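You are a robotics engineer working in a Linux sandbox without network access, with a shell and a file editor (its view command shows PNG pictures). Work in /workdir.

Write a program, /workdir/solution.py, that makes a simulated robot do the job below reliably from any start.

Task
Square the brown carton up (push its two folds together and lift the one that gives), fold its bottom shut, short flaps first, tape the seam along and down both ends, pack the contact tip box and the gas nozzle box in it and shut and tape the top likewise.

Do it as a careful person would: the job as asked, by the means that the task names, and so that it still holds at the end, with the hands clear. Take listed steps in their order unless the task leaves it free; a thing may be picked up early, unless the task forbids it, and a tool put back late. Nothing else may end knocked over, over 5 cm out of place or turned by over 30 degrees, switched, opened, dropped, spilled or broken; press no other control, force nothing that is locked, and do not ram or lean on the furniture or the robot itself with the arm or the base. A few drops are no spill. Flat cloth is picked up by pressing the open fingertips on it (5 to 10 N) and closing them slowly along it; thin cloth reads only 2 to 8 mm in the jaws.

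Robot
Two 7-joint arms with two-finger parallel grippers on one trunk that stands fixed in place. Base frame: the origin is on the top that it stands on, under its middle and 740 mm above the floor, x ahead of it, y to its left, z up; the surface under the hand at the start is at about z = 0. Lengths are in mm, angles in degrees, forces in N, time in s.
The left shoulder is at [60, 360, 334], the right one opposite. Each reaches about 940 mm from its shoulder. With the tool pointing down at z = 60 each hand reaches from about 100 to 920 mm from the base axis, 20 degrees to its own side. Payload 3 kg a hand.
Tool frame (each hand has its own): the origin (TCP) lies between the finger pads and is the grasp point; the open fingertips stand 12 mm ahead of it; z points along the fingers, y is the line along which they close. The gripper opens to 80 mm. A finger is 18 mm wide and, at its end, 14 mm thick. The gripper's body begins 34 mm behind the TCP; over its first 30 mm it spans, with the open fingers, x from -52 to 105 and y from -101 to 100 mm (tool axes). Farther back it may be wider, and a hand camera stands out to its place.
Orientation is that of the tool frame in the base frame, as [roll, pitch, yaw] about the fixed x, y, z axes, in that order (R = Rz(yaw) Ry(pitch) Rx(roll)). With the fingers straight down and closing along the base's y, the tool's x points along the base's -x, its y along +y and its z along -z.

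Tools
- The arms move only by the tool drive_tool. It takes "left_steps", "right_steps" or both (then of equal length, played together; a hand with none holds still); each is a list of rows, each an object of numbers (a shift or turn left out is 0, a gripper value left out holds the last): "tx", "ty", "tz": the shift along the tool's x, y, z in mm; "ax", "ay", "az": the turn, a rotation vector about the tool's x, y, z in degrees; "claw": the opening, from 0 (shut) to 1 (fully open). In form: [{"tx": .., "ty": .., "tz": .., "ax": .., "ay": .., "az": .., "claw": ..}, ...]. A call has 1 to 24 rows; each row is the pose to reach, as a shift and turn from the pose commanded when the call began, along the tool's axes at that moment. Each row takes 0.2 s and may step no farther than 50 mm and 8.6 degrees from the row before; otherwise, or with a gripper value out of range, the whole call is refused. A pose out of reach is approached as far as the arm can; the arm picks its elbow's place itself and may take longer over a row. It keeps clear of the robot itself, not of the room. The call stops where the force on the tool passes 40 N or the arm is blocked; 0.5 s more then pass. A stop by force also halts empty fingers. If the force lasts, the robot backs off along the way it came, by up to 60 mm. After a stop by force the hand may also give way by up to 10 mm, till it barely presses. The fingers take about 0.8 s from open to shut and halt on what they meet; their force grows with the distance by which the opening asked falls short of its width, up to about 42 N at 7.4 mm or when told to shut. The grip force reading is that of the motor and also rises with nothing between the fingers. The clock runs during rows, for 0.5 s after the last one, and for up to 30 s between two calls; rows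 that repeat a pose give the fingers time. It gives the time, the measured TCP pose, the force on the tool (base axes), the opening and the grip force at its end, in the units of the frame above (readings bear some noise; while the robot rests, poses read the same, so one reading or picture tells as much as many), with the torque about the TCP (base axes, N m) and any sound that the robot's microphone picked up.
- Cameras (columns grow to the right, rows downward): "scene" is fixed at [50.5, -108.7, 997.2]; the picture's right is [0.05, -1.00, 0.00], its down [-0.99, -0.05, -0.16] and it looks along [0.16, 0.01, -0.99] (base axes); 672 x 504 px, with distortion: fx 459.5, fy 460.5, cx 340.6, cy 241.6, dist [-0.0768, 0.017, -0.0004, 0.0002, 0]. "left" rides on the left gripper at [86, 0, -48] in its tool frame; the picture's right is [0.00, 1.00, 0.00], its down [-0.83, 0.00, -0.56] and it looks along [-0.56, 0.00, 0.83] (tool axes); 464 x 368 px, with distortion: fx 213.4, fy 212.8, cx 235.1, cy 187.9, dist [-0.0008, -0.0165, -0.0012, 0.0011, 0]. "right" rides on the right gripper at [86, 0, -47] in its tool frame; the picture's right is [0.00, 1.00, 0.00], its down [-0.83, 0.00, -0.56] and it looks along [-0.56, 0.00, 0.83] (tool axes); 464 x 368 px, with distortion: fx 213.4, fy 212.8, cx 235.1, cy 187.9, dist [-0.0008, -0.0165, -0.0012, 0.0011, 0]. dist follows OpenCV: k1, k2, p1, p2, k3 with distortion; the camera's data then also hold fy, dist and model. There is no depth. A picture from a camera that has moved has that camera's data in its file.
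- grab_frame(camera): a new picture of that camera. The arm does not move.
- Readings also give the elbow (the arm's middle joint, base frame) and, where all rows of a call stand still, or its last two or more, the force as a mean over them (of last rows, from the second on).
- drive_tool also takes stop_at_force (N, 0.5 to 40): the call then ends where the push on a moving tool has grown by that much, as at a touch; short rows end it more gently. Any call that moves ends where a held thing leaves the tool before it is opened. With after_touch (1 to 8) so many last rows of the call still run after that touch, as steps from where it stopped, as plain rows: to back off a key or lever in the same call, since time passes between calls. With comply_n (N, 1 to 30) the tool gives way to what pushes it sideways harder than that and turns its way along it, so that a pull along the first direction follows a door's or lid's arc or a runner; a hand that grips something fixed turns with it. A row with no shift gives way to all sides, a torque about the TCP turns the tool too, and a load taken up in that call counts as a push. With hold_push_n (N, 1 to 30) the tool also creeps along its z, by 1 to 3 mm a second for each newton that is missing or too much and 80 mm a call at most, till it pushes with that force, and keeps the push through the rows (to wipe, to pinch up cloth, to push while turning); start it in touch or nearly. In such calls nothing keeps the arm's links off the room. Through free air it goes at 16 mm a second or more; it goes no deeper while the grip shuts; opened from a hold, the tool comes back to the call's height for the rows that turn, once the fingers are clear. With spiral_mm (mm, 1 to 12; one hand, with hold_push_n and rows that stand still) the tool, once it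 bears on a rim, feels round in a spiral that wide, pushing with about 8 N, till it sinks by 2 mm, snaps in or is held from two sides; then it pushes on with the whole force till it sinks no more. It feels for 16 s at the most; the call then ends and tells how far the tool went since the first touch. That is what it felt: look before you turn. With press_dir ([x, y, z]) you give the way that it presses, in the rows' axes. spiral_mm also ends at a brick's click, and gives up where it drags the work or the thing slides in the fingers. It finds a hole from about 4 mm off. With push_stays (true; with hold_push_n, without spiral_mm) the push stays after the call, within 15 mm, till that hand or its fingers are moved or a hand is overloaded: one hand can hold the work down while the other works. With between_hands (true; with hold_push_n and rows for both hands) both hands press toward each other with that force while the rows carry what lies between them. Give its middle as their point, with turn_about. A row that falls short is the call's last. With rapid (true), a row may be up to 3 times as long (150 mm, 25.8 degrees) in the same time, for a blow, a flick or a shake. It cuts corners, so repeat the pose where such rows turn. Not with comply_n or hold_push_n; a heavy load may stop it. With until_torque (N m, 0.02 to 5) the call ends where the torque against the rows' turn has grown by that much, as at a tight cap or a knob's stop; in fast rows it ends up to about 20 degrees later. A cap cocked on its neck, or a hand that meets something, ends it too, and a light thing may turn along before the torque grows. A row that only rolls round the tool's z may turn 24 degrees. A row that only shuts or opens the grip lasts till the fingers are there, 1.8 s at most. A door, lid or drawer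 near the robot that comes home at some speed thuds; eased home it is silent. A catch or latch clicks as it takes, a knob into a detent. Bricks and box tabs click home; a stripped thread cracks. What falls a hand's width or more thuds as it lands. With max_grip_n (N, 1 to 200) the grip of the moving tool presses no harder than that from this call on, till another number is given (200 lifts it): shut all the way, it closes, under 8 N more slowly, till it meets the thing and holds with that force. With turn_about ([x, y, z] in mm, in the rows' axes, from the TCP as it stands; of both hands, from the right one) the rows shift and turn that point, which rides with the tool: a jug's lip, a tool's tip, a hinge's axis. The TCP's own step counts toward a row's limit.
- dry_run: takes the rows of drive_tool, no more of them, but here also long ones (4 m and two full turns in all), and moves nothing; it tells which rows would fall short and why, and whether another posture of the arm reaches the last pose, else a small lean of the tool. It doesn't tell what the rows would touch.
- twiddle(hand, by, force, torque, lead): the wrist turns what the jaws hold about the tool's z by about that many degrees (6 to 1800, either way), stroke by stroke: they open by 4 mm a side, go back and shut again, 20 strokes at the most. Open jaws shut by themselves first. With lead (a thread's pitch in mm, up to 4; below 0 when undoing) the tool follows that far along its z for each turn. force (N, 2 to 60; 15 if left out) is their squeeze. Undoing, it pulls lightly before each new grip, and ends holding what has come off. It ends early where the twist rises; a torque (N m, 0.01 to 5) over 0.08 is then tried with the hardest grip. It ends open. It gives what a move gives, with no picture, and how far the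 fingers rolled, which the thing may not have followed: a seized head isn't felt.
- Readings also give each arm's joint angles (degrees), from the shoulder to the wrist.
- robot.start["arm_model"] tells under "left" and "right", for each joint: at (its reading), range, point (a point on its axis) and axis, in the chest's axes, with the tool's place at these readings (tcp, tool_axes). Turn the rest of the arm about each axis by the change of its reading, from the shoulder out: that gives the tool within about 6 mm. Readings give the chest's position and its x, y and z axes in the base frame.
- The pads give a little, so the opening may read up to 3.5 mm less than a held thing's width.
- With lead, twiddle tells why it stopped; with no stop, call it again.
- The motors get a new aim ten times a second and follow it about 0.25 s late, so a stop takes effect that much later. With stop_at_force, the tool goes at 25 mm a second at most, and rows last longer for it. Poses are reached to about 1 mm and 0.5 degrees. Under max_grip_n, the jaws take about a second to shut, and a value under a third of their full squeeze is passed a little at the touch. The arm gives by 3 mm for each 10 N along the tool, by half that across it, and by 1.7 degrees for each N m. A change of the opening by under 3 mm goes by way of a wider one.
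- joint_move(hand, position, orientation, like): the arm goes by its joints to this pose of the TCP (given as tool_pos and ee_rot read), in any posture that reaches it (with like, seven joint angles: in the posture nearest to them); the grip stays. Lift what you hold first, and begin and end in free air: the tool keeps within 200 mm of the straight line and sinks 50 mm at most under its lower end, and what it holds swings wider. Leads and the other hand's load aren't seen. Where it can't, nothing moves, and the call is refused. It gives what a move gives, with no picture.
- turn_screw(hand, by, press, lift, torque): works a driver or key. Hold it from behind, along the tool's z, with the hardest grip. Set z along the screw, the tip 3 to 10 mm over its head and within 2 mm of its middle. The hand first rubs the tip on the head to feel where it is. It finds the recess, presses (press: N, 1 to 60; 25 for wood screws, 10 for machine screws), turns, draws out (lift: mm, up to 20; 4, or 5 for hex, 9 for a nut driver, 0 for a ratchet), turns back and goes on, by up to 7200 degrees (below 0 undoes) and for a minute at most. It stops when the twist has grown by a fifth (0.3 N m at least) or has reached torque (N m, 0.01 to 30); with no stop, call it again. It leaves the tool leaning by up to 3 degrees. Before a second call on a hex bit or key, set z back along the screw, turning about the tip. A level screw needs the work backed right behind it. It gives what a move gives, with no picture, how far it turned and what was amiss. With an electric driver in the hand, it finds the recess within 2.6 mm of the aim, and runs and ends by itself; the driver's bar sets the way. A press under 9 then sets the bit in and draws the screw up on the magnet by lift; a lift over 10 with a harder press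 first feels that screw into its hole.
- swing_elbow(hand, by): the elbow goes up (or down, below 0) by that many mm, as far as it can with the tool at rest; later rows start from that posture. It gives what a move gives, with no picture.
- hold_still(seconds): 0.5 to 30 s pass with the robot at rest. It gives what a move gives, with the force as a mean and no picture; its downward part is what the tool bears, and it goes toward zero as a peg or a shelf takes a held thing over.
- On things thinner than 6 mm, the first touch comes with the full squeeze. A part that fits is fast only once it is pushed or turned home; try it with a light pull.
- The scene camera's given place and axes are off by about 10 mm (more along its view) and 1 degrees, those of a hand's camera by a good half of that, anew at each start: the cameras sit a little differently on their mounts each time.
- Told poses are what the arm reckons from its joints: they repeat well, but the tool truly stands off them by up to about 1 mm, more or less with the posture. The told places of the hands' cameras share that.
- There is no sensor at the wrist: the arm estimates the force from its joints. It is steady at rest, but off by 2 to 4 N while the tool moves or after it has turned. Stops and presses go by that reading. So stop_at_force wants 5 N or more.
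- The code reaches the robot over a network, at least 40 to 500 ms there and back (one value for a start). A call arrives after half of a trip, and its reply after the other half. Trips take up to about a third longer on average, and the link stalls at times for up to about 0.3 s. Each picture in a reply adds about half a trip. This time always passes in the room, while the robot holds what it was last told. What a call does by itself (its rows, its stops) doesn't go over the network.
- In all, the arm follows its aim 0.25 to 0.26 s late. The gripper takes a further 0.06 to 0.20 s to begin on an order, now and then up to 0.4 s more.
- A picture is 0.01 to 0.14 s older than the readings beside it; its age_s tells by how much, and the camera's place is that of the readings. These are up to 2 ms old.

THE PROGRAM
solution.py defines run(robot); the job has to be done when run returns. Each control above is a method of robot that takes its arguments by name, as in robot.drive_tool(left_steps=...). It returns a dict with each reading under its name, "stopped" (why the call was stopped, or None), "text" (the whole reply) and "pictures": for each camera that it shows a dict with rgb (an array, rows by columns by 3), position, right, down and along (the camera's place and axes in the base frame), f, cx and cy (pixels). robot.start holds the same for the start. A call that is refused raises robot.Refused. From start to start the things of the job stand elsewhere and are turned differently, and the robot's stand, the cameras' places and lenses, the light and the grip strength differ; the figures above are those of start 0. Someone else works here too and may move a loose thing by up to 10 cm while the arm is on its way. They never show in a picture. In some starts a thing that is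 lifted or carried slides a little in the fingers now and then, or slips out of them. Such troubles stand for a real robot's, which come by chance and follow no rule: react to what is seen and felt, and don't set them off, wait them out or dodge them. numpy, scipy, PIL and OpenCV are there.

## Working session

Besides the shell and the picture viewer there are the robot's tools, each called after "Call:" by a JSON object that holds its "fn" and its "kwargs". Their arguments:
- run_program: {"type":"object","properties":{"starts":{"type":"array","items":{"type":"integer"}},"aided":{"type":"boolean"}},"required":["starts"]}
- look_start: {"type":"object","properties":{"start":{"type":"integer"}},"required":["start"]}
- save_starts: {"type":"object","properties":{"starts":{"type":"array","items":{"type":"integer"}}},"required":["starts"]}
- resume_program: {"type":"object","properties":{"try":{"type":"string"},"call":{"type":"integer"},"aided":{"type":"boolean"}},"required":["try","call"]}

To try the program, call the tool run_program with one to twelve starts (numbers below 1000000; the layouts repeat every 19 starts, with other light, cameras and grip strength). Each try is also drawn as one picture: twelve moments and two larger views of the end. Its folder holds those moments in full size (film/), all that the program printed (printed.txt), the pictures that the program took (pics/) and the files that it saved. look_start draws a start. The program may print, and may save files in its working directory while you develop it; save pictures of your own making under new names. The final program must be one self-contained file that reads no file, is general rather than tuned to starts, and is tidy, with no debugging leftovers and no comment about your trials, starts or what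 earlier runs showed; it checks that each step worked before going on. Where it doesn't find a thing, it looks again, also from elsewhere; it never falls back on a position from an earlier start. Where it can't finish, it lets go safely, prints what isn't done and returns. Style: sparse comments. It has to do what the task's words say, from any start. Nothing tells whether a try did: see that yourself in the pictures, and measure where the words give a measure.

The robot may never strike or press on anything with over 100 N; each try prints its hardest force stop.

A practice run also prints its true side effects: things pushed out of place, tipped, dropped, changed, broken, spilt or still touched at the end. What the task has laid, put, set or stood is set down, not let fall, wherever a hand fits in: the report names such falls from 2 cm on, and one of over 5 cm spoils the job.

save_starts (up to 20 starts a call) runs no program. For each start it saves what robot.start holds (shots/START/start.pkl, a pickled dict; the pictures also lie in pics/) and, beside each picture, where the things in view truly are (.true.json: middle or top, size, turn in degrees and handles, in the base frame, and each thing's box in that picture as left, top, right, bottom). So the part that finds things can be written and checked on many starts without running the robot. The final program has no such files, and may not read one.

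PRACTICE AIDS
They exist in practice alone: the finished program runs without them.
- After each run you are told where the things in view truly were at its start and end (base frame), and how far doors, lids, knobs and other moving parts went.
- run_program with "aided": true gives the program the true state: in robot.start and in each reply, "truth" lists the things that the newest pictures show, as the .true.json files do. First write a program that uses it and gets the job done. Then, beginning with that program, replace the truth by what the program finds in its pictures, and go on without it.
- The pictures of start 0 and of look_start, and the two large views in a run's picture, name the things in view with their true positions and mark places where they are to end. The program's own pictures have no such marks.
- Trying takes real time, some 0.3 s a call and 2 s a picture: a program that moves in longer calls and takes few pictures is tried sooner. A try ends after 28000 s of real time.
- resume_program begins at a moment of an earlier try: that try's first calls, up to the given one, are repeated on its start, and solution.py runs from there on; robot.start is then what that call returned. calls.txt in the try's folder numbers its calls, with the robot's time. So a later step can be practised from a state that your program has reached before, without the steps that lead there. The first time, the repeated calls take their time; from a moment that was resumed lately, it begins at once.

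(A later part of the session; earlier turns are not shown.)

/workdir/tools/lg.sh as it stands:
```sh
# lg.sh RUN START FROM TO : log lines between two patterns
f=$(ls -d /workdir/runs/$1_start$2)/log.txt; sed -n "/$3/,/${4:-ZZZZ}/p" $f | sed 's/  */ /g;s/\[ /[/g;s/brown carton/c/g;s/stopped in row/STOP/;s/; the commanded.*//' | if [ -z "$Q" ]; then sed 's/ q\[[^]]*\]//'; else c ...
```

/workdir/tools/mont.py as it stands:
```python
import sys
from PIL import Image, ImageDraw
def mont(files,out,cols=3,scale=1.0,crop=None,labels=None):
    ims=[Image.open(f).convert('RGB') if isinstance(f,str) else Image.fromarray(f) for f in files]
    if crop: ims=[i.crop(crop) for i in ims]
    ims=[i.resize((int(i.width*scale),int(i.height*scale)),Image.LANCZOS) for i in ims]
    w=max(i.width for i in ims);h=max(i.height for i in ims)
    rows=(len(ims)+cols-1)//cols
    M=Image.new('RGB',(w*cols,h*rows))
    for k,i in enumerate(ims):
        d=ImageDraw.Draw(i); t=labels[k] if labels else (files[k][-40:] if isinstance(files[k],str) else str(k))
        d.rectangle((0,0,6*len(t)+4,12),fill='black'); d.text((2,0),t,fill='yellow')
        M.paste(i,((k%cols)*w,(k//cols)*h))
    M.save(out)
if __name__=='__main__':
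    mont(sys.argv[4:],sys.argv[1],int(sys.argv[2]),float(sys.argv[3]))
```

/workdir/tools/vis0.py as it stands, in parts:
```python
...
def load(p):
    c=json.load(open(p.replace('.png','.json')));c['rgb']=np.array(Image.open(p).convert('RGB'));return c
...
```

```bash
cd /workdir; bash tools/lg.sh 039 2 "= tape the b" | head -90
```

```text
===== tape the bottom 690 16:41:19
 > pick_script ['red tape gun', 'left', 55] 16 l[13 24 13 126 -34 45 -38] m46 c62 0.0s
703 l p[533 401 399] lag[-0.3 -0.5 -0.5] 0.2d F[0 -1 -2] w55 
 see red tape gun [520. 241.] 90.0 left wall=90 right wall=90
706 l p[538 178 60] lag[0.1 0.3 -0.3] 0.1d F[4 4 0] w55 
708 l p[538 189 30] lag[-0.3 -0.4 -0.2] 0.2d F[4 2 0] w55 
710 l p[538 189 30] lag[-0.3 -0.3 -0.3] 0.2d F[2 4 0] w22 
712 l p[538 189 50] lag[-0.1 0. 0.4] 0.1d F[5 4 -3] w22 
713 l p[538 189 92] lag[0.1 -0.1 0. ] 0.1d F[4 2 -4] w22 
 > tape_script [15, 90, 25] 2 l[15 -21 -12 151 13 117 -170] m23 c19 r[-51 49 113 149 -49 50 -2] m10 c2 6.3s
 gun slip [0.4 -0.8 -0.5] -1 deg
735 r p[254 33 233] lag[-0.3 0.4 -0.1] 0.3d F[1 0 0] w80 
738 r p[255 33 181] lag[0.1 0.9 5.6] 0.3d F[-1 0 14] w79 
740 l p[222 250 304] lag[-0.2 -0.6 0.2] 0.3d F[4 6 -2] w22 
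741 l p[224 239 303] lag[-0.1 1.8 -0.5] 1.3d F[1 10 -2] w22 
744 l p[224 238 351] lag[-0.2 1.1 -0.2] 1.3d F[3 10 -4] w22 heard:rip
749 l p[232 181 371] lag[-0.4 0.2 0.3] 0.7d F[3 9 -1] w22 
751 l p[237 153 370] lag[-0.7 1.3 1.1] 2.2d F[2 13 3] w24 heard:rip
756 r p[87 97 218] lag[-0.9 0.6 0.1] 0.1d F[0 -1 0] w80 
 gun slip [2.2 -0.7 -0.1] -0 deg
766 l p[280 -126 332] lag[0.1 0.3 0.4] 0.3d F[4 6 -1] w22 
768 r p[186 112 189] lag[-0.3 0.5 0. ] 0.1d F[-1 -1 3] w80 
769 r p[187 111 174] lag[-0. 0.2 0.3] 0.2d F[-1 -1 2] w80 
 gun slip [3.1 -0.9 0.3] -1 deg
773 l p[284 -158 314] lag[0.4 -0.4 -0.4] 0.3d F[5 6 -2] w22 
776 l p[284 -158 265] lag[0.3 0. 0.1] 0.1d F[5 6 0] w22 heard:snap
 gun slip [-0.9 -0.6 0.4] 0 deg
779 l p[274 -93 302] lag[-0.1 -0.3 -0.3] 0.6d F[5 7 -2] w22 
 gun slip [-0.6 -0.9 -0.4] -0 deg
782 l p[278 -121 311] lag[-0.1 0.4 0.5] 0.2d F[3 7 -2] w22 
 gun slip [-0.1 -1.1 0.6] 0 deg
784 l p[280 -132 413] lag[0.6 0.2 -0.4] 0.3d F[4 7 -2] w22 
786 r p[177 110 268] lag[-0. -0. 0.4] 0.2d F[0 0 0] w80 
 > put_script ['left'] 16 l[9 22 15 127 -36 45 -38] m47 c63 0.0s
 gun slip [-0.6 -0.3 -6.1] -6 deg
804 l p[538 186 47] lag[-0.1 -0.2 -0.1] 0.2d F[5 4 -5] w22 
806 l p[538 186 30] lag[0.4 -0.3 1.3] 0.2d F[-1 -1 2] w22 
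808 l p[538 186 30] lag[0.3 -0.4 1.2] 0.2d F[1 0 0] w46 
810 l p[538 158 85] lag[-0.2 -0.2 0.6] 0.2d F[0 0 0] w46 
811 l p[538 158 85] lag[-0.1 -0.1 0.4] 0.2d F[0 0 0] w80 
816 r p[533 -401 399] lag[0. 0.4 -0.4] 0.2d F[0 1 -8] w80 
 see c bottom up [288.5 -182.5] 102.3 [89.4 89.4 85.8 85.7] left wall=90 right wall=90
===== stand it upright 818 16:45:52
 > roll_script [180, -13, -165, 25] -22 l[2 18 47 158 146 54 -170] m8 c47 r[89 -32 -120 155 22 63 -134] m15 c-42 1.1s
Traceback (most recent call last):
 File "<string>", line 187, in trial
 File "/workdir/src/e_job.py", line 317, in turn_over
 if self.perform(self.roll_script, variants):
 ~~~~~~~~~~~~^^^^^^^^^^^^^^^^^^^^^^^^^^^^
 File "/workdir/src/b_arms.py", line 233, in perform
 raise Trouble('the arms cannot follow the planned move')
<run_path>.Trouble: the arms cannot follow the planned move
```

```bash
cd /workdir; for s in 2 0; do echo "--- $s"; bash tools/lg.sh 039 $s "= square" | grep -v '^[0-9]* [lr] p\[.*w[0-9]* *$' | sed 's/left wall=[0-9]*//;s/right wall=[0-9]*//;s/ [lr]\[[^]]*\]//g' | grep -v '^ *File\|^ *~\|^ *if\|Trace\|raise' | awk '$0!=p{print}{p=$0}' | cut -c1-140 | head -64; done
```

```text
--- 2
===== square the carton 110 16:27:06
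 > drag_script ['left', -50, 0, 45] 12 m16 c24 0.3s
 see c flat [127.6 -194. ] -92.0 [0. 0. 0. 0.] 
 see c flat [280.5 15.1] -114.0 [0. 0. 0. 0.] 
 > drag_script ['right', 0, 0, 90] 14 m24 c58 0.0s
 see c flat [280.5 15.1] -114.0 [0. 0. 0. 0.] 
 see c flat [295.8 24.1] -100.0 [0. 0. 0. 0.]  
 > square_script [] 6 m5 c53 m5 c40 0.3s
 see c flat [295.8 24.1] -100.0 [0. 0. 0. 0.]  
194 FAIL l p[318 163 14] lag[0. 0. 0.] 0.0d F[4 7 1] w80 STOP 22 (left hand): the force on the tool passed its limit at 40 N (the readings a
194 FAIL r p[280 -151 116] lag[0. 0. 0.] 0.0d F[1 0 -2] w80 STOP 22 (left hand): the force on the tool passed its limit at 40 N (the reading
 see c flat [298.9 -36.4] -129.0 [0. 0. 0. 0.]  
 > drag_script ['left', 0, 0, 90] 14 m20 c96 0.1s
 see c flat [298.9 -36.4] -129.0 [0. 0. 0. 0.] 
 see c flat [289.1 34.8] -119.0 [0. 0. 0. 0.] 
 > drag_script ['right', 0, 0, 90] 14 m27 c84 0.0s
 see c flat [289.1 34.8] -119.0 [0. 0. 0. 0.] 
 see c flat [297. 24.9] -99.0 [0. 0. 0. 0.]  
 > square_script [] 6 m6 c54 m6 c43 0.3s
 see c flat [297. 24.9] -99.0 [0. 0. 0. 0.]  
291 FAIL l p[308 124 15] lag[0. 0. 0.] 0.0d F[3 5 2] w80 STOP 5 (left hand): the force on the tool passed its limit at 40 N (the readings ar
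291 FAIL r p[291 -151 141] lag[0. 0. 0.] 0.0d F[1 0 -1] w80 STOP 5 (left hand): the force on the tool passed its limit at 40 N (the readings
 see c flat [302.3 -89.2] -103.0 [0. 0. 0. 0.]  
 > drag_script ['left', 0, 0, 90] 14 m20 c109 0.1s
 see c flat [302.3 -89.2] -103.0 [0. 0. 0. 0.] 
 see c flat [292.6 -22.7] -101.0 [0. 0. 0. 0.] 
 > drag_script ['left', 0, 0, 90] 14 m21 c73 0.1s
 see c flat [292.6 -22.7] -101.0 [0. 0. 0. 0.] 
 see c flat [298. 24.9] -99.0 [0. 0. 0. 0.]  
 > square_script [] 6 m6 c53 m6 c43 0.4s
 see c flat [298. 24.9] -99.0 [0. 0. 0. 0.]  
394 FAIL l p[317 163 14] lag[0. 0. 0.] 0.0d F[4 6 1] w80 STOP 22 (left hand): the force on the tool passed its limit at 40 N (the readings a
394 FAIL r p[283 -149 114] lag[0. 0. 0.] 0.0d F[3 0 -1] w80 STOP 22 (left hand): the force on the tool passed its limit at 40 N (the reading
 see c flat [298.1 -7.8] -94.0 [0. 0. 0. 0.]  
 > drag_script ['left', 0, 0, 90] 14 m20 c109 0.1s
 see c flat [298.1 -7.8] -94.0 [0. 0. 0. 0.]  
 see c flat [303.6 26.3] -101.0 [0. 0. 0. 0.]  
 > square_script [] 6 m6 c43 m6 c35 0.9s
 see c flat [303.6 26.3] -101.0 [0. 0. 0. 0.]  
472 r p[298 -60 120] lag[0. 0. 0.] 0.0d F[0 -4 2] w80 STOP 6 (right hand): the force on the tool changed by as much as was asked; the comma
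 see c lying [342.7 -25.8] 92.6 [0. 0. 0. 0.]  
===== stand it bottom up 484 16:35:51
 > roll_script [np.float64(90.0), 35, -135, 15] 16 m17 c56 m19 c60 0.3s
 see c lying [342.7 -25.8] 92.6 [0. 0. 0. 0.]  
 see c bottom up [300. 80.8] 89.6 [0.2 1.4 0.4 0. ]  
===== fold the bottom 514 16:36:36
 > short_script [1, 'left', -1] 14 m13 c29 0.2s
 see c bottom up [300. 80.8] 89.6 [0.2 1.4 0.4 0. ]  
 see c bottom up [305. 82.8] 92.0 [53.4 1.4 0. 0. ]  
 > short_script [-1, 'right', -1] 15 m29 c41 0.1s
 see c bottom up [305. 83.] 91.9 [53.4 1.4 0. 0. ]  
 see c bottom up [303. 82.2] 91.9 [53.4 52.9 0. -0.2]  
 > first_long_script [-1, 'left'] 15 m21 c67 m18 c46 0.5s
581 FAIL l p[333 136 238] lag[0. 0. 0.] 0.0d F[6 3 12] w1 STOP 5 (left hand): the force on the tool passed its limit at 44 N (the readings a
 see c bottom up [273.5 77.4] 93.8 [62.8 79.9 -0.5 8.9]  
 > first_long_script [-1, 'left'] 15 m16 c51 m15 c42 0.3s
621 FAIL l p[300 133 235] lag[0. 0. 0.] 0.0d F[6 3 10] w1 STOP 5 (left hand): the force on the tool passed its limit at 40 N (the readings a
 see c bottom up [252.2 79.1] 97.0 [74.9 84.4 -0.4 16.7]  
 > first_long_script [-1, 'left'] 14 m12 c29 m14 c83 0.2s
 see c bottom up [247.1 80. ] 98.4 [84.6 86.9 -0.4 41. ]  
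 > second_long_script [1, 'right', 10] 14 m27 c58 0.0s
 see c bottom up [247.1 80. ] 98.4 [84.6 86.9 -0.4 41. ]  
 see c bottom up [247.3 79.7] 98.6 [86.3 86. 42.4 39.5]  
===== tape the bottom 690 16:41:19
--- 0
===== square the carton 99 16:26:55
 > drag_script ['left', -100, 40, 90] 7 m12 c14 1.2s
 see c flat [156.6 -274.4] -65.0 [0. 0. 0. 0.] 
 see c flat [298.9 20.3] -95.0 [0. 0. 0. 0.]  
 > square_script [] 7 m7 c68 m6 c47 0.3s
 see c flat [298.9 20.3] -95.0 [0. 0. 0. 0.]  
150 FAIL l p[310 170 14] lag[0. 0. 0.] 0.0d F[-1 5 -3] w80 STOP 20 (left hand): the force on the tool passed its limit at 40 N (the readings
150 FAIL r p[289 -156 105] lag[0. 0. 0.] 0.0d F[0 -4 3] w80 STOP 20 (left hand): the force on the tool passed its limit at 40 N (the reading
 see c flat [303.2 3.6] -117.0 [0. 0. 0. 0.]  
 > drag_script ['right', 0, 0, 90] 13 m23 c63 0.0s
 see c flat [303.2 3.6] -117.0 [0. 0. 0. 0.] 
 see c flat [300.4 47.5] -102.0 [0. 0. 0. 0.]  
 > square_script [] 6 m5 c48 m8 c40 0.4s
 see c flat [300.4 47.5] -102.0 [0. 0. 0. 0.]  
220 r p[297 -61 120] lag[0. 0. 0.] 0.0d F[0 -4 4] w80 STOP 6 (right hand): the force on the tool changed by as much as was asked; the comma
 see c lying [344.5 -29.5] 92.6 [0. 0. 0. 0.]  
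===== stand it bottom up 232 16:30:13
 > roll_script [np.float64(90.0), 35, -135, 15] 16 m16 c51 m18 c37 0.1s
 see c lying [344.5 -29.5] 92.6 [0. 0. 0. 0.]  
 see c bottom up [300. 80.] 89.6 [0.2 1.4 0.4 0. ]  
===== fold the bottom 259 16:30:57
 > short_script [1, 'left', -1] 14 m15 c32 0.1s
 see c bottom up [300. 80.] 89.6 [0.2 1.4 0.4 0. ]  
 see c bottom up [305.5 82.3] 91.7 [53. 1.4 -0.1 0. ]  
 > short_script [-1, 'right', -1] 15 m29 c77 0.1s
 see c bottom up [305.5 82.5] 91.6 [53. 1.4 -0.1 0. ]  
 see c bottom up [302.7 81.8] 91.2 [53. 52.5 -0.1 -0.1]  
 > first_long_script [-1, 'left'] 15 m18 c83 m18 c40 0.4s
316 FAIL l p[335 135 239] lag[0. 0. 0.] 0.0d F[3 -1 8] w0 STOP 5 (left hand): the force on the tool passed its limit at 49 N (the readings a
 see c bottom up [272.8 95.5] 92.5 [61.2 87.2 -0.8 10.4]  
 > first_long_script [-1, 'left'] 15 m15 c42 m17 c55 0.2s
353 FAIL l p[300 150 238] lag[0. 0. 0.] 0.0d F[0 -1 4] w0 STOP 6 (left hand): the force on the tool passed its limit at 51 N (the readings a
 see c bottom up [236.2 95.6] 94.8 [64.4 78.1 -0.8 8.8]  
 > first_long_script [-1, 'left'] 11 m9 c18 m14 c75 1.2s
 see c bottom up [230.8 97.4] 96.5 [84.3 87.1 -0.7 40.9]  
 > second_long_script [1, 'right', 10] 14 m25 c54 0.2s
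 see c bottom up [230.8 97.5] 96.5 [84.3 87.1 -0.7 40.9]  
 see c bottom up [230.6 97.7] 97.0 [86.4 86. 42.2 38.4]  
===== tape the bottom 418 16:34:47
 > pick_script ['red tape gun', 'left', 55] 16 m49 c72 0.1s
 see red tape gun [524. 348.] 117.0  
 > tape_script [15, 90, 25] -9 m3 c5 m13 c-18 9.3s
 done = self.perform(self.tape_script, [(t, y, l) for t in (30, 15) for y in (90, -90) for l in (25, 35)])
<run_path>.Trouble: the arms cannot follow the planned move
```

```bash
cd /workdir; bash tools/lg.sh 039 0 "square_script" | sed -n '1,10p' | cut -c1-110; bash tools/lg.sh 039 0 "300.4 47.5" | grep -A22 "square_script"| sed -n '4,22p' | cut -c1-100;  bash tools/lg.sh 039 0 "= fold" | grep -A14 -m1 first_long | cut -c1-100; for s in 1 13; do echo "--- $s"; bash tools/lg.sh 039 $s "= square" | grep -v '^[0-9]* [lr] p\[.*w[0-9]* *$' | sed 's/left wall=[0-9]*//;s/right wall=[0-9]*//;s/ [lr]\[[^]]*\]//g' | grep -v '^ *File\|^ *~\|^ *if\|Trace\|raise\|drag_s' | awk '$0!=p{print}{p=$0}' | cut -c1-100 | head -54; done
```

```text
 > square_script [] 7 l[62 12 -43 146 -154 -26 82] m7 c68 r[-22 -39 83 168 57 43 -80] m6 c47 0.3s
131 l p[407 215 230] lag[-0.1 -0.1 0.3] 0.2d F[1 1 0] w80 
131 r p[407 -166 230] lag[0.1 -0.4 -0.3] 0.0d F[-2 0 2] w80 
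 see c flat [298.9 20.3] -95.0 [0. 0. 0. 0.] left wall=2 right wall=2
143 l p[316 215 28] lag[-0. -0.4 0. ] 0.2d F[0 2 0] w80 
143 r p[282 -172 35] lag[0. -0.3 0.3] 0.2d F[0 -1 2] w80 
144 l p[316 214 14] lag[0.2 -0.1 -0.1] 0.2d F[-2 2 1] w80 
144 r p[282 -171 20] lag[0.1 0.3 -0. ] 0.2d F[0 -2 2] w80 
146 l p[315 200 13] lag[0.5 0.7 -0.7] 0.4d F[0 5 1] w80 
146 r p[284 -156 20] lag[0.2 -1.3 -0.4] 0.4d F[-1 -4 2] w80 
 > first_long_script [-1, 'left'] 15 l[115 -38 -80 127 -24 79 -128] m18 c83 r[-19 -36 77 132 40 64 3
297 l p[410 271 340] lag[-0.5 0.5 0.1] 0.1d F[-1 2 -1] w0 
297 r p[416 -109 340] lag[-0. -0.8 -0.2] 0.1d F[0 1 1] w80 
304 r p[268 81 219] lag[-0.1 0.2 -0.1] 0.1d F[2 -2 0] w80 
306 r p[268 81 174] lag[0.1 -0.2 1.2] 0.1d F[2 -2 4] w80 
308 l p[377 139 248] lag[-0.5 0.4 -0.3] 0.4d F[-1 1 2] w0 
309 l p[379 139 244] lag[1.1 0.3 3.7] 0.2d F[0 5 12] w0 
311 l p[350 137 238] lag[1.7 -0.3 3.4] 0.3d F[4 4 9] w0 
314 r p[271 -109 304] lag[-0.9 0.3 0.1] 0.3d F[2 -2 1] w80 
316 FAIL l p[335 135 239] lag[0. 0. 0.] 0.0d F[3 -1 8] w0 STOP 5 (left hand): the force on the tool 
318 l p[346 136 339] lag[-1.5 0. -1.8] 0.4d F[-2 2 -2] w0 
320 l p[346 136 339] lag[-1.6 0.5 -2. ] 0.4d F[-1 0 -1] w80 
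323 r p[271 -108 304] lag[-0.6 0.4 0. ] 0.2d F[2 -1 0] w80 
 see c bottom up [272.8 95.5] 92.5 [61.2 87.2 -0.8 10.4] left wall=87 right wall=87
 > first_long_script [-1, 'left'] 15 l[114 -62 -75 132 -40 89 -111] m15 c42 r[-13 -31 76 132 35 61 4
--- 1
===== square the carton 32 16:25:34
 see c flat [298.2 184. ] 89.0 [0. 0. 0. 0.] 
 see c flat [289.7 -22.4] 96.0 [0. 0. 0. 0.]  
 > square_script [] 6 m6 c35 m7 c61 0.3s
 see c flat [289.7 -22.4] 96.0 [0. 0. 0. 0.]  
79 FAIL l p[276 154 93] lag[0. 0. 0.] 0.0d F[-1 1 1] w80 STOP 18 (right hand): the force on the tool
79 FAIL r p[305 -179 13] lag[0. 0. 0.] 0.0d F[-1 -2 -1] w80 STOP 18 (right hand): the force on the t
 see c flat [290.1 2.8] 94.0 [0. 0. 0. 0.]  
 > square_script [] 4 m3 c31 m7 c60 0.4s
 see c flat [290.1 2.8] 94.0 [0. 0. 0. 0.]  
108 FAIL l p[284 169 116] lag[0. 0. 0.] 0.0d F[-3 1 0] w80 STOP 22 (right hand): the force on the to
108 FAIL r p[299 -144 14] lag[0. 0. 0.] 0.0d F[-1 -2 -2] w80 STOP 22 (right hand): the force on the 
 see c flat [289.3 44.9] 93.0 [0. 0. 0. 0.]  
 see c flat [290.3 -24.7] 98.0 [0. 0. 0. 0.]  
 > square_script [] 5 m5 c39 m7 c61 0.3s
 see c flat [290.3 -24.7] 98.0 [0. 0. 0. 0.]  
167 FAIL l p[280 150 125] lag[0. 0. 0.] 0.0d F[-2 -1 1] w80 STOP 24 (right hand): the force on the t
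167 FAIL r p[305 -152 14] lag[0. 0. 0.] 0.0d F[0 -1 -2] w80 STOP 24 (right hand): the force on the t
 see c flat [290.1 37.8] 94.0 [0. 0. 0. 0.]  
 see c flat [289.5 -26.5] 97.0 [0. 0. 0. 0.]  
 > square_script [] 6 m6 c11 m7 c61 0.3s
 see c flat [289.5 -26.5] 97.0 [0. 0. 0. 0.]  
244 l p[291 62 121] lag[0. 0. 0.] 0.0d F[-1 6 3] w80 STOP 6 (left hand): the force on the tool chang
 see c lying [243.2 28. ] 92.2 [0. 0. 0. 0.]  
===== stand it bottom up 258 16:30:44
 > roll_script [np.float64(-90.0), 40, -30, 25] 3 m2 c17 m6 c49 0.2s
REFUSED joint_move left [-67. 35. 45. 172. 72. 61. -38.] it found no way there; nothing moved
 see c lying [243.2 28. ] 92.2 [0. 0. 0. 0.]  
 see c bottom up [275.2 83. ] 89.8 [1.4 0.9 -0.1 0.3]  
===== fold the bottom 289 16:31:30
 > short_script [1, 'left', -1] 10 m9 c47 0.1s
 see c bottom up [275.2 83. ] 89.8 [1.4 0.9 -0.1 0.3]  
 see c bottom up [277. 82.5] 89.7 [53.2 0.9 -0.1 0.3]  
 > short_script [-1, 'right', -1] 15 m28 c51 0.1s
 see c bottom up [277. 82.5] 89.7 [53.2 0.9 -0.1 0.3]  
 see c bottom up [274.2 81.2] 89.9 [53.2 52.5 -0.1 0. ]  
 > first_long_script [-1, 'left'] 14 m17 c51 m14 c41 0.4s
350 FAIL l p[309 134 239] lag[0. 0. 0.] 0.0d F[0 -3 11] w13 STOP 5 (left hand): the force on the too
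 see c bottom up [249.5 78.2] 91.7 [61.3 87.1 -1.1 10.4]  
 > first_long_script [-1, 'left'] 14 m14 c28 m14 c69 0.3s
392 FAIL l p[277 133 238] lag[0. 0. 0.] 0.0d F[-1 -2 11] w0 STOP 6 (left hand): the force on the too
 see c bottom up [211.9 79.5] 95.5 [65. 75.6 -1.1 8.4]  
 > first_long_script [-1, 'left'] 8 m7 c14 m12 c58 1.2s
 see c bottom up [206.5 80.5] 97.4 [84.6 86.9 -1.1 40.9]  
 > second_long_script [1, 'right', 10] 13 m19 c49 0.1s
 see c bottom up [206.5 80.5] 97.4 [84.6 86.9 -1.1 40.9]  
 see c bottom up [205.4 80.2] 97.7 [86.4 86.1 42.8 39.4]  
===== tape the bottom 469 16:35:27
 > pick_script ['red tape gun', 'left', 55] 9 m10 c19 0.4s
 see red tape gun [181. 512.] 177.0 
 > pick_script ['red tape gun', 'left', 55] 8 m8 c54 0.1s
 see red tape gun [181. 512.] 177.0 
 > tape_script [15, 90, 25] -14 m17 c-15 m11 c-24 4.7s
 done = self.perform(self.tape_script, [(t, y, l) for t in (30, 15) for y in (90, -90) for l in (25,
--- 13
===== square the carton 70 16:26:07
 see c flat [244.6 311.6] 155.0 [0. 0. 0. 0.] 
 see c flat [298.5 -22.5] 97.0 [0. 0. 0. 0.]  
 > square_script [] 7 m7 c31 m7 c66 0.3s
 see c flat [298.5 -22.5] 97.0 [0. 0. 0. 0.]  
126 FAIL l p[286 153 116] lag[0. 0. 0.] 0.0d F[1 0 2] w80 STOP 22 (right hand): the force on the too
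126 FAIL r p[313 -162 14] lag[0. 0. 0.] 0.0d F[0 -6 -2] w80 STOP 22 (right hand): the force on the t
 see c flat [295.9 23.7] 95.0 [0. 0. 0. 0.]  
 see c flat [296. -22.9] 99.0 [0. 0. 0. 0.]  
 > square_script [] 6 m5 c41 m6 c66 0.2s
 see c flat [296. -22.9] 99.0 [0. 0. 0. 0.]  
190 FAIL l p[285 151 123] lag[0. 0. 0.] 0.0d F[1 3 1] w80 STOP 24 (right hand): the force on the too
190 FAIL r p[314 -153 14] lag[0. 0. 0.] 0.0d F[1 -4 -3] w80 STOP 24 (right hand): the force on the t
 see c flat [295.9 33.7] 95.0 [0. 0. 0. 0.]  
 see c flat [295.3 -25.7] 98.0 [0. 0. 0. 0.]  
 > square_script [] 6 m5 c42 m6 c66 0.2s
 see c flat [295.3 -25.7] 98.0 [0. 0. 0. 0.]  
265 l p[298 60 120] lag[0. 0. 0.] 0.0d F[2 0 3] w80 STOP 6 (left hand): the force on the tool change
 see c lying [251.6 37.8] 90.5 [0. 0. 0. 0.]  
===== stand it bottom up 280 16:31:06
 > roll_script [np.float64(-90.0), 40, -30, 25] 6 m5 c18 m6 c46 0.2s
 see c lying [251.6 37.8] 90.5 [0. 0. 0. 0.]  
 see c bottom up [301. 80.] 89.4 [1.4 0.8 0.3 0.1]  
===== fold the bottom 310 16:31:51
 > short_script [1, 'left', -1] 14 m14 c31 0.1s
 see c bottom up [301. 80.] 89.4 [1.4 0.8 0.3 0.1]  
 see c bottom up [302.9 80.3] 89.5 [53. 0.8 0.3 0.1]  
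 > short_script [-1, 'right', -1] 15 m30 c43 0.1s
 see c bottom up [302.9 80.3] 89.5 [53. 0.8 0.3 0.1]  
 see c bottom up [300.2 80. ] 89.6 [53. 53.4 0.3 0.1]  
 > first_long_script [-1, 'left'] 15 m21 c51 m16 c45 0.3s
375 FAIL l p[332 133 238] lag[0. 0. 0.] 0.0d F[5 -1 11] w1 STOP 5 (left hand): the force on the tool
 see c bottom up [271.7 82.3] 91.3 [61.3 87.3 -1.2 10.5]  
 > first_long_script [-1, 'left'] 15 m17 c35 m15 c31 0.8s
 see c bottom up [264.7 91.4] 91.7 [84.6 86.9 -1.2 41. ]  
 > second_long_script [1, 'right', 10] 15 m32 c63 0.1s
 see c bottom up [264.7 91.4] 91.7 [84.6 86.9 -1.2 41. ]  
 see c bottom up [264. 91.5] 92.2 [86.3 86. 42.2 39.6]  
===== tape the bottom 453 16:35:09
 > pick_script ['red tape gun', 'left', 55] 15 m21 c86 0.0s
 see red tape gun [322. 507.] 170.0 
 > tape_script [15, 90, 25] -1 m31 c56 m14 c-4 10.4s
REFUSED joint_move left [16. -12. -11. 142. 8. 119. -176.] it found no way there; nothing moved
 gun slip [1.6 -0.7 0.1] 0 deg
510 l p[261 194 371] lag[-0.2 0.2 0.2] 0.5d F[3 1 -3] w22 heard:rip
512 l p[262 165 372] lag[0.2 0.1 2.8] 0.2d F[2 0 5] w22 heard:rip
 gun slip [0.7 -1.1 0.6] 0 deg
526 l p[274 -118 332] lag[0.7 -0.3 0.7] 0.2d F[1 -3 -1] w22 heard:rip, rip
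 gun slip [-0.3 1.3 -0.2] 0 deg
536 l p[275 -151 270] lag[0.5 -4.8 7.8] 2.2d F[3 -19 17] w26 heard:rip
 gun slip [-6.7 9.2 1.7] 3 deg
 > put_script ['left'] 14 m18 c84 0.0s
 gun slip [4.5 -0.9 5.6] 5 deg
 see c bottom up [248.8 151.5] 113.4 [89.8 89.8 90.2 90.2]  
```

```bash
cd /workdir; bash tools/lg.sh 039 13 "= tape the" | sed -n '11,32p' | cut -c1-170; ls runs/039_start13/look*.pkl | tail -12 | tr '\n' ' '; cat > tools/lk.py <<'E'
"""lk.py run start slice [cams] [cols] [scale]: montage of saved looks"""
import sys,glob,pickle,numpy as np,cv2
sys.path.insert(0,'/workdir/tools')
from mont import mont
a=sys.argv[1:]+['']*4
f=sorted(glob.glob(f'/workdir/runs/{a[0]}_start{a[1]}/look*.pkl'));f=eval('[f[i] for i in %s]'%a[2]) if a[2][0]=='[' else eval('f[%s]'%a[2])
ims=[];lab=[]
for x in f:
    d=pickle.load(open(x,'rb'))
    for c,p in d['pics'].items():
        if not a[3] or c in a[3]:
            im=np.asarray(p['rgb'],'u1');ims.append(cv2.resize(im,(im.shape[1]*368//im.shape[0],368),interpolation=cv2.INTER_AREA));lab.append(f"{x[-7:-4]} {c} {d['what']} t{d['now']['time']:.0f}")
mont(ims,'/workdir/v/a.png',int(a[4] or 4),float(a[5] or 1),labels=lab)
E
python3 tools/lk.py 039 13 -8:-2 "" 4 .95
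```

```text
REFUSED joint_move left [16. -12. -11. 142. 8. 119. -176.] it found no way there; nothing moved
 gun slip [1.6 -0.7 0.1] 0 deg
497 r p[266 43 233] lag[-0.3 -0.4 -0.1] 0.2d F[0 -4 -3] w80 
499 r p[267 45 180] lag[0.8 1.2 5.2] 0.4d F[2 -1 13] w78 
501 l p[258 264 303] lag[-0. 0.1 -0.6] 0.1d F[3 0 -5] w22 
503 l p[259 251 304] lag[0. 1.1 0. ] 1.5d F[2 4 -6] w22 
505 l p[259 251 351] lag[0.2 1.1 -0.4] 1.4d F[1 2 -6] w22 
510 l p[261 194 371] lag[-0.2 0.2 0.2] 0.5d F[3 1 -3] w22 heard:rip
512 l p[262 165 372] lag[0.2 0.1 2.8] 0.2d F[2 0 5] w22 heard:rip
517 r p[108 126 217] lag[0.3 0.1 -0.3] 0.4d F[1 -2 -1] w80 
 gun slip [0.7 -1.1 0.6] 0 deg
526 l p[274 -118 332] lag[0.7 -0.3 0.7] 0.2d F[1 -3 -1] w22 heard:rip, rip
528 r p[208 129 189] lag[0.2 0. 0. ] 0.2d F[-1 -1 0] w80 
529 r p[207 129 178] lag[-0.1 0. 5.1] 0.1d F[2 -8 16] w80 
 gun slip [-0.3 1.3 -0.2] 0 deg
533 l p[274 -148 313] lag[-0.3 -0.9 0.5] 0.7d F[0 -4 -3] w22 
536 l p[275 -151 270] lag[0.5 -4.8 7.8] 2.2d F[3 -19 17] w26 heard:rip
 gun slip [-6.7 9.2 1.7] 3 deg
538 l p[272 -83 303] lag[0.2 -4.4 9.3] 2.4d F[3 -16 20] w29 
 > put_script ['left'] 14 l[-22 4 -2 156 -16 36 -20] m18 c84 0.0s
 gun slip [4.5 -0.9 5.6] 5 deg
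556 l p[374 516 48] lag[-0.2 -0.3 0.4] 0.1d F[-2 -4 -5] w22 
runs/039_start13/look023.pkl runs/039_start13/look024.pkl runs/039_start13/look025.pkl runs/039_start13/look026.pkl runs/039_start13/look027.pkl runs/039_start13/look028.pkl runs/039_start13/look029.pkl runs/039_start13/look030.pkl runs/039_start13/look031.pkl runs/039_start13/look032.pkl runs/039_start13/look033.pkl runs/039_start13/look034.pkl 
```

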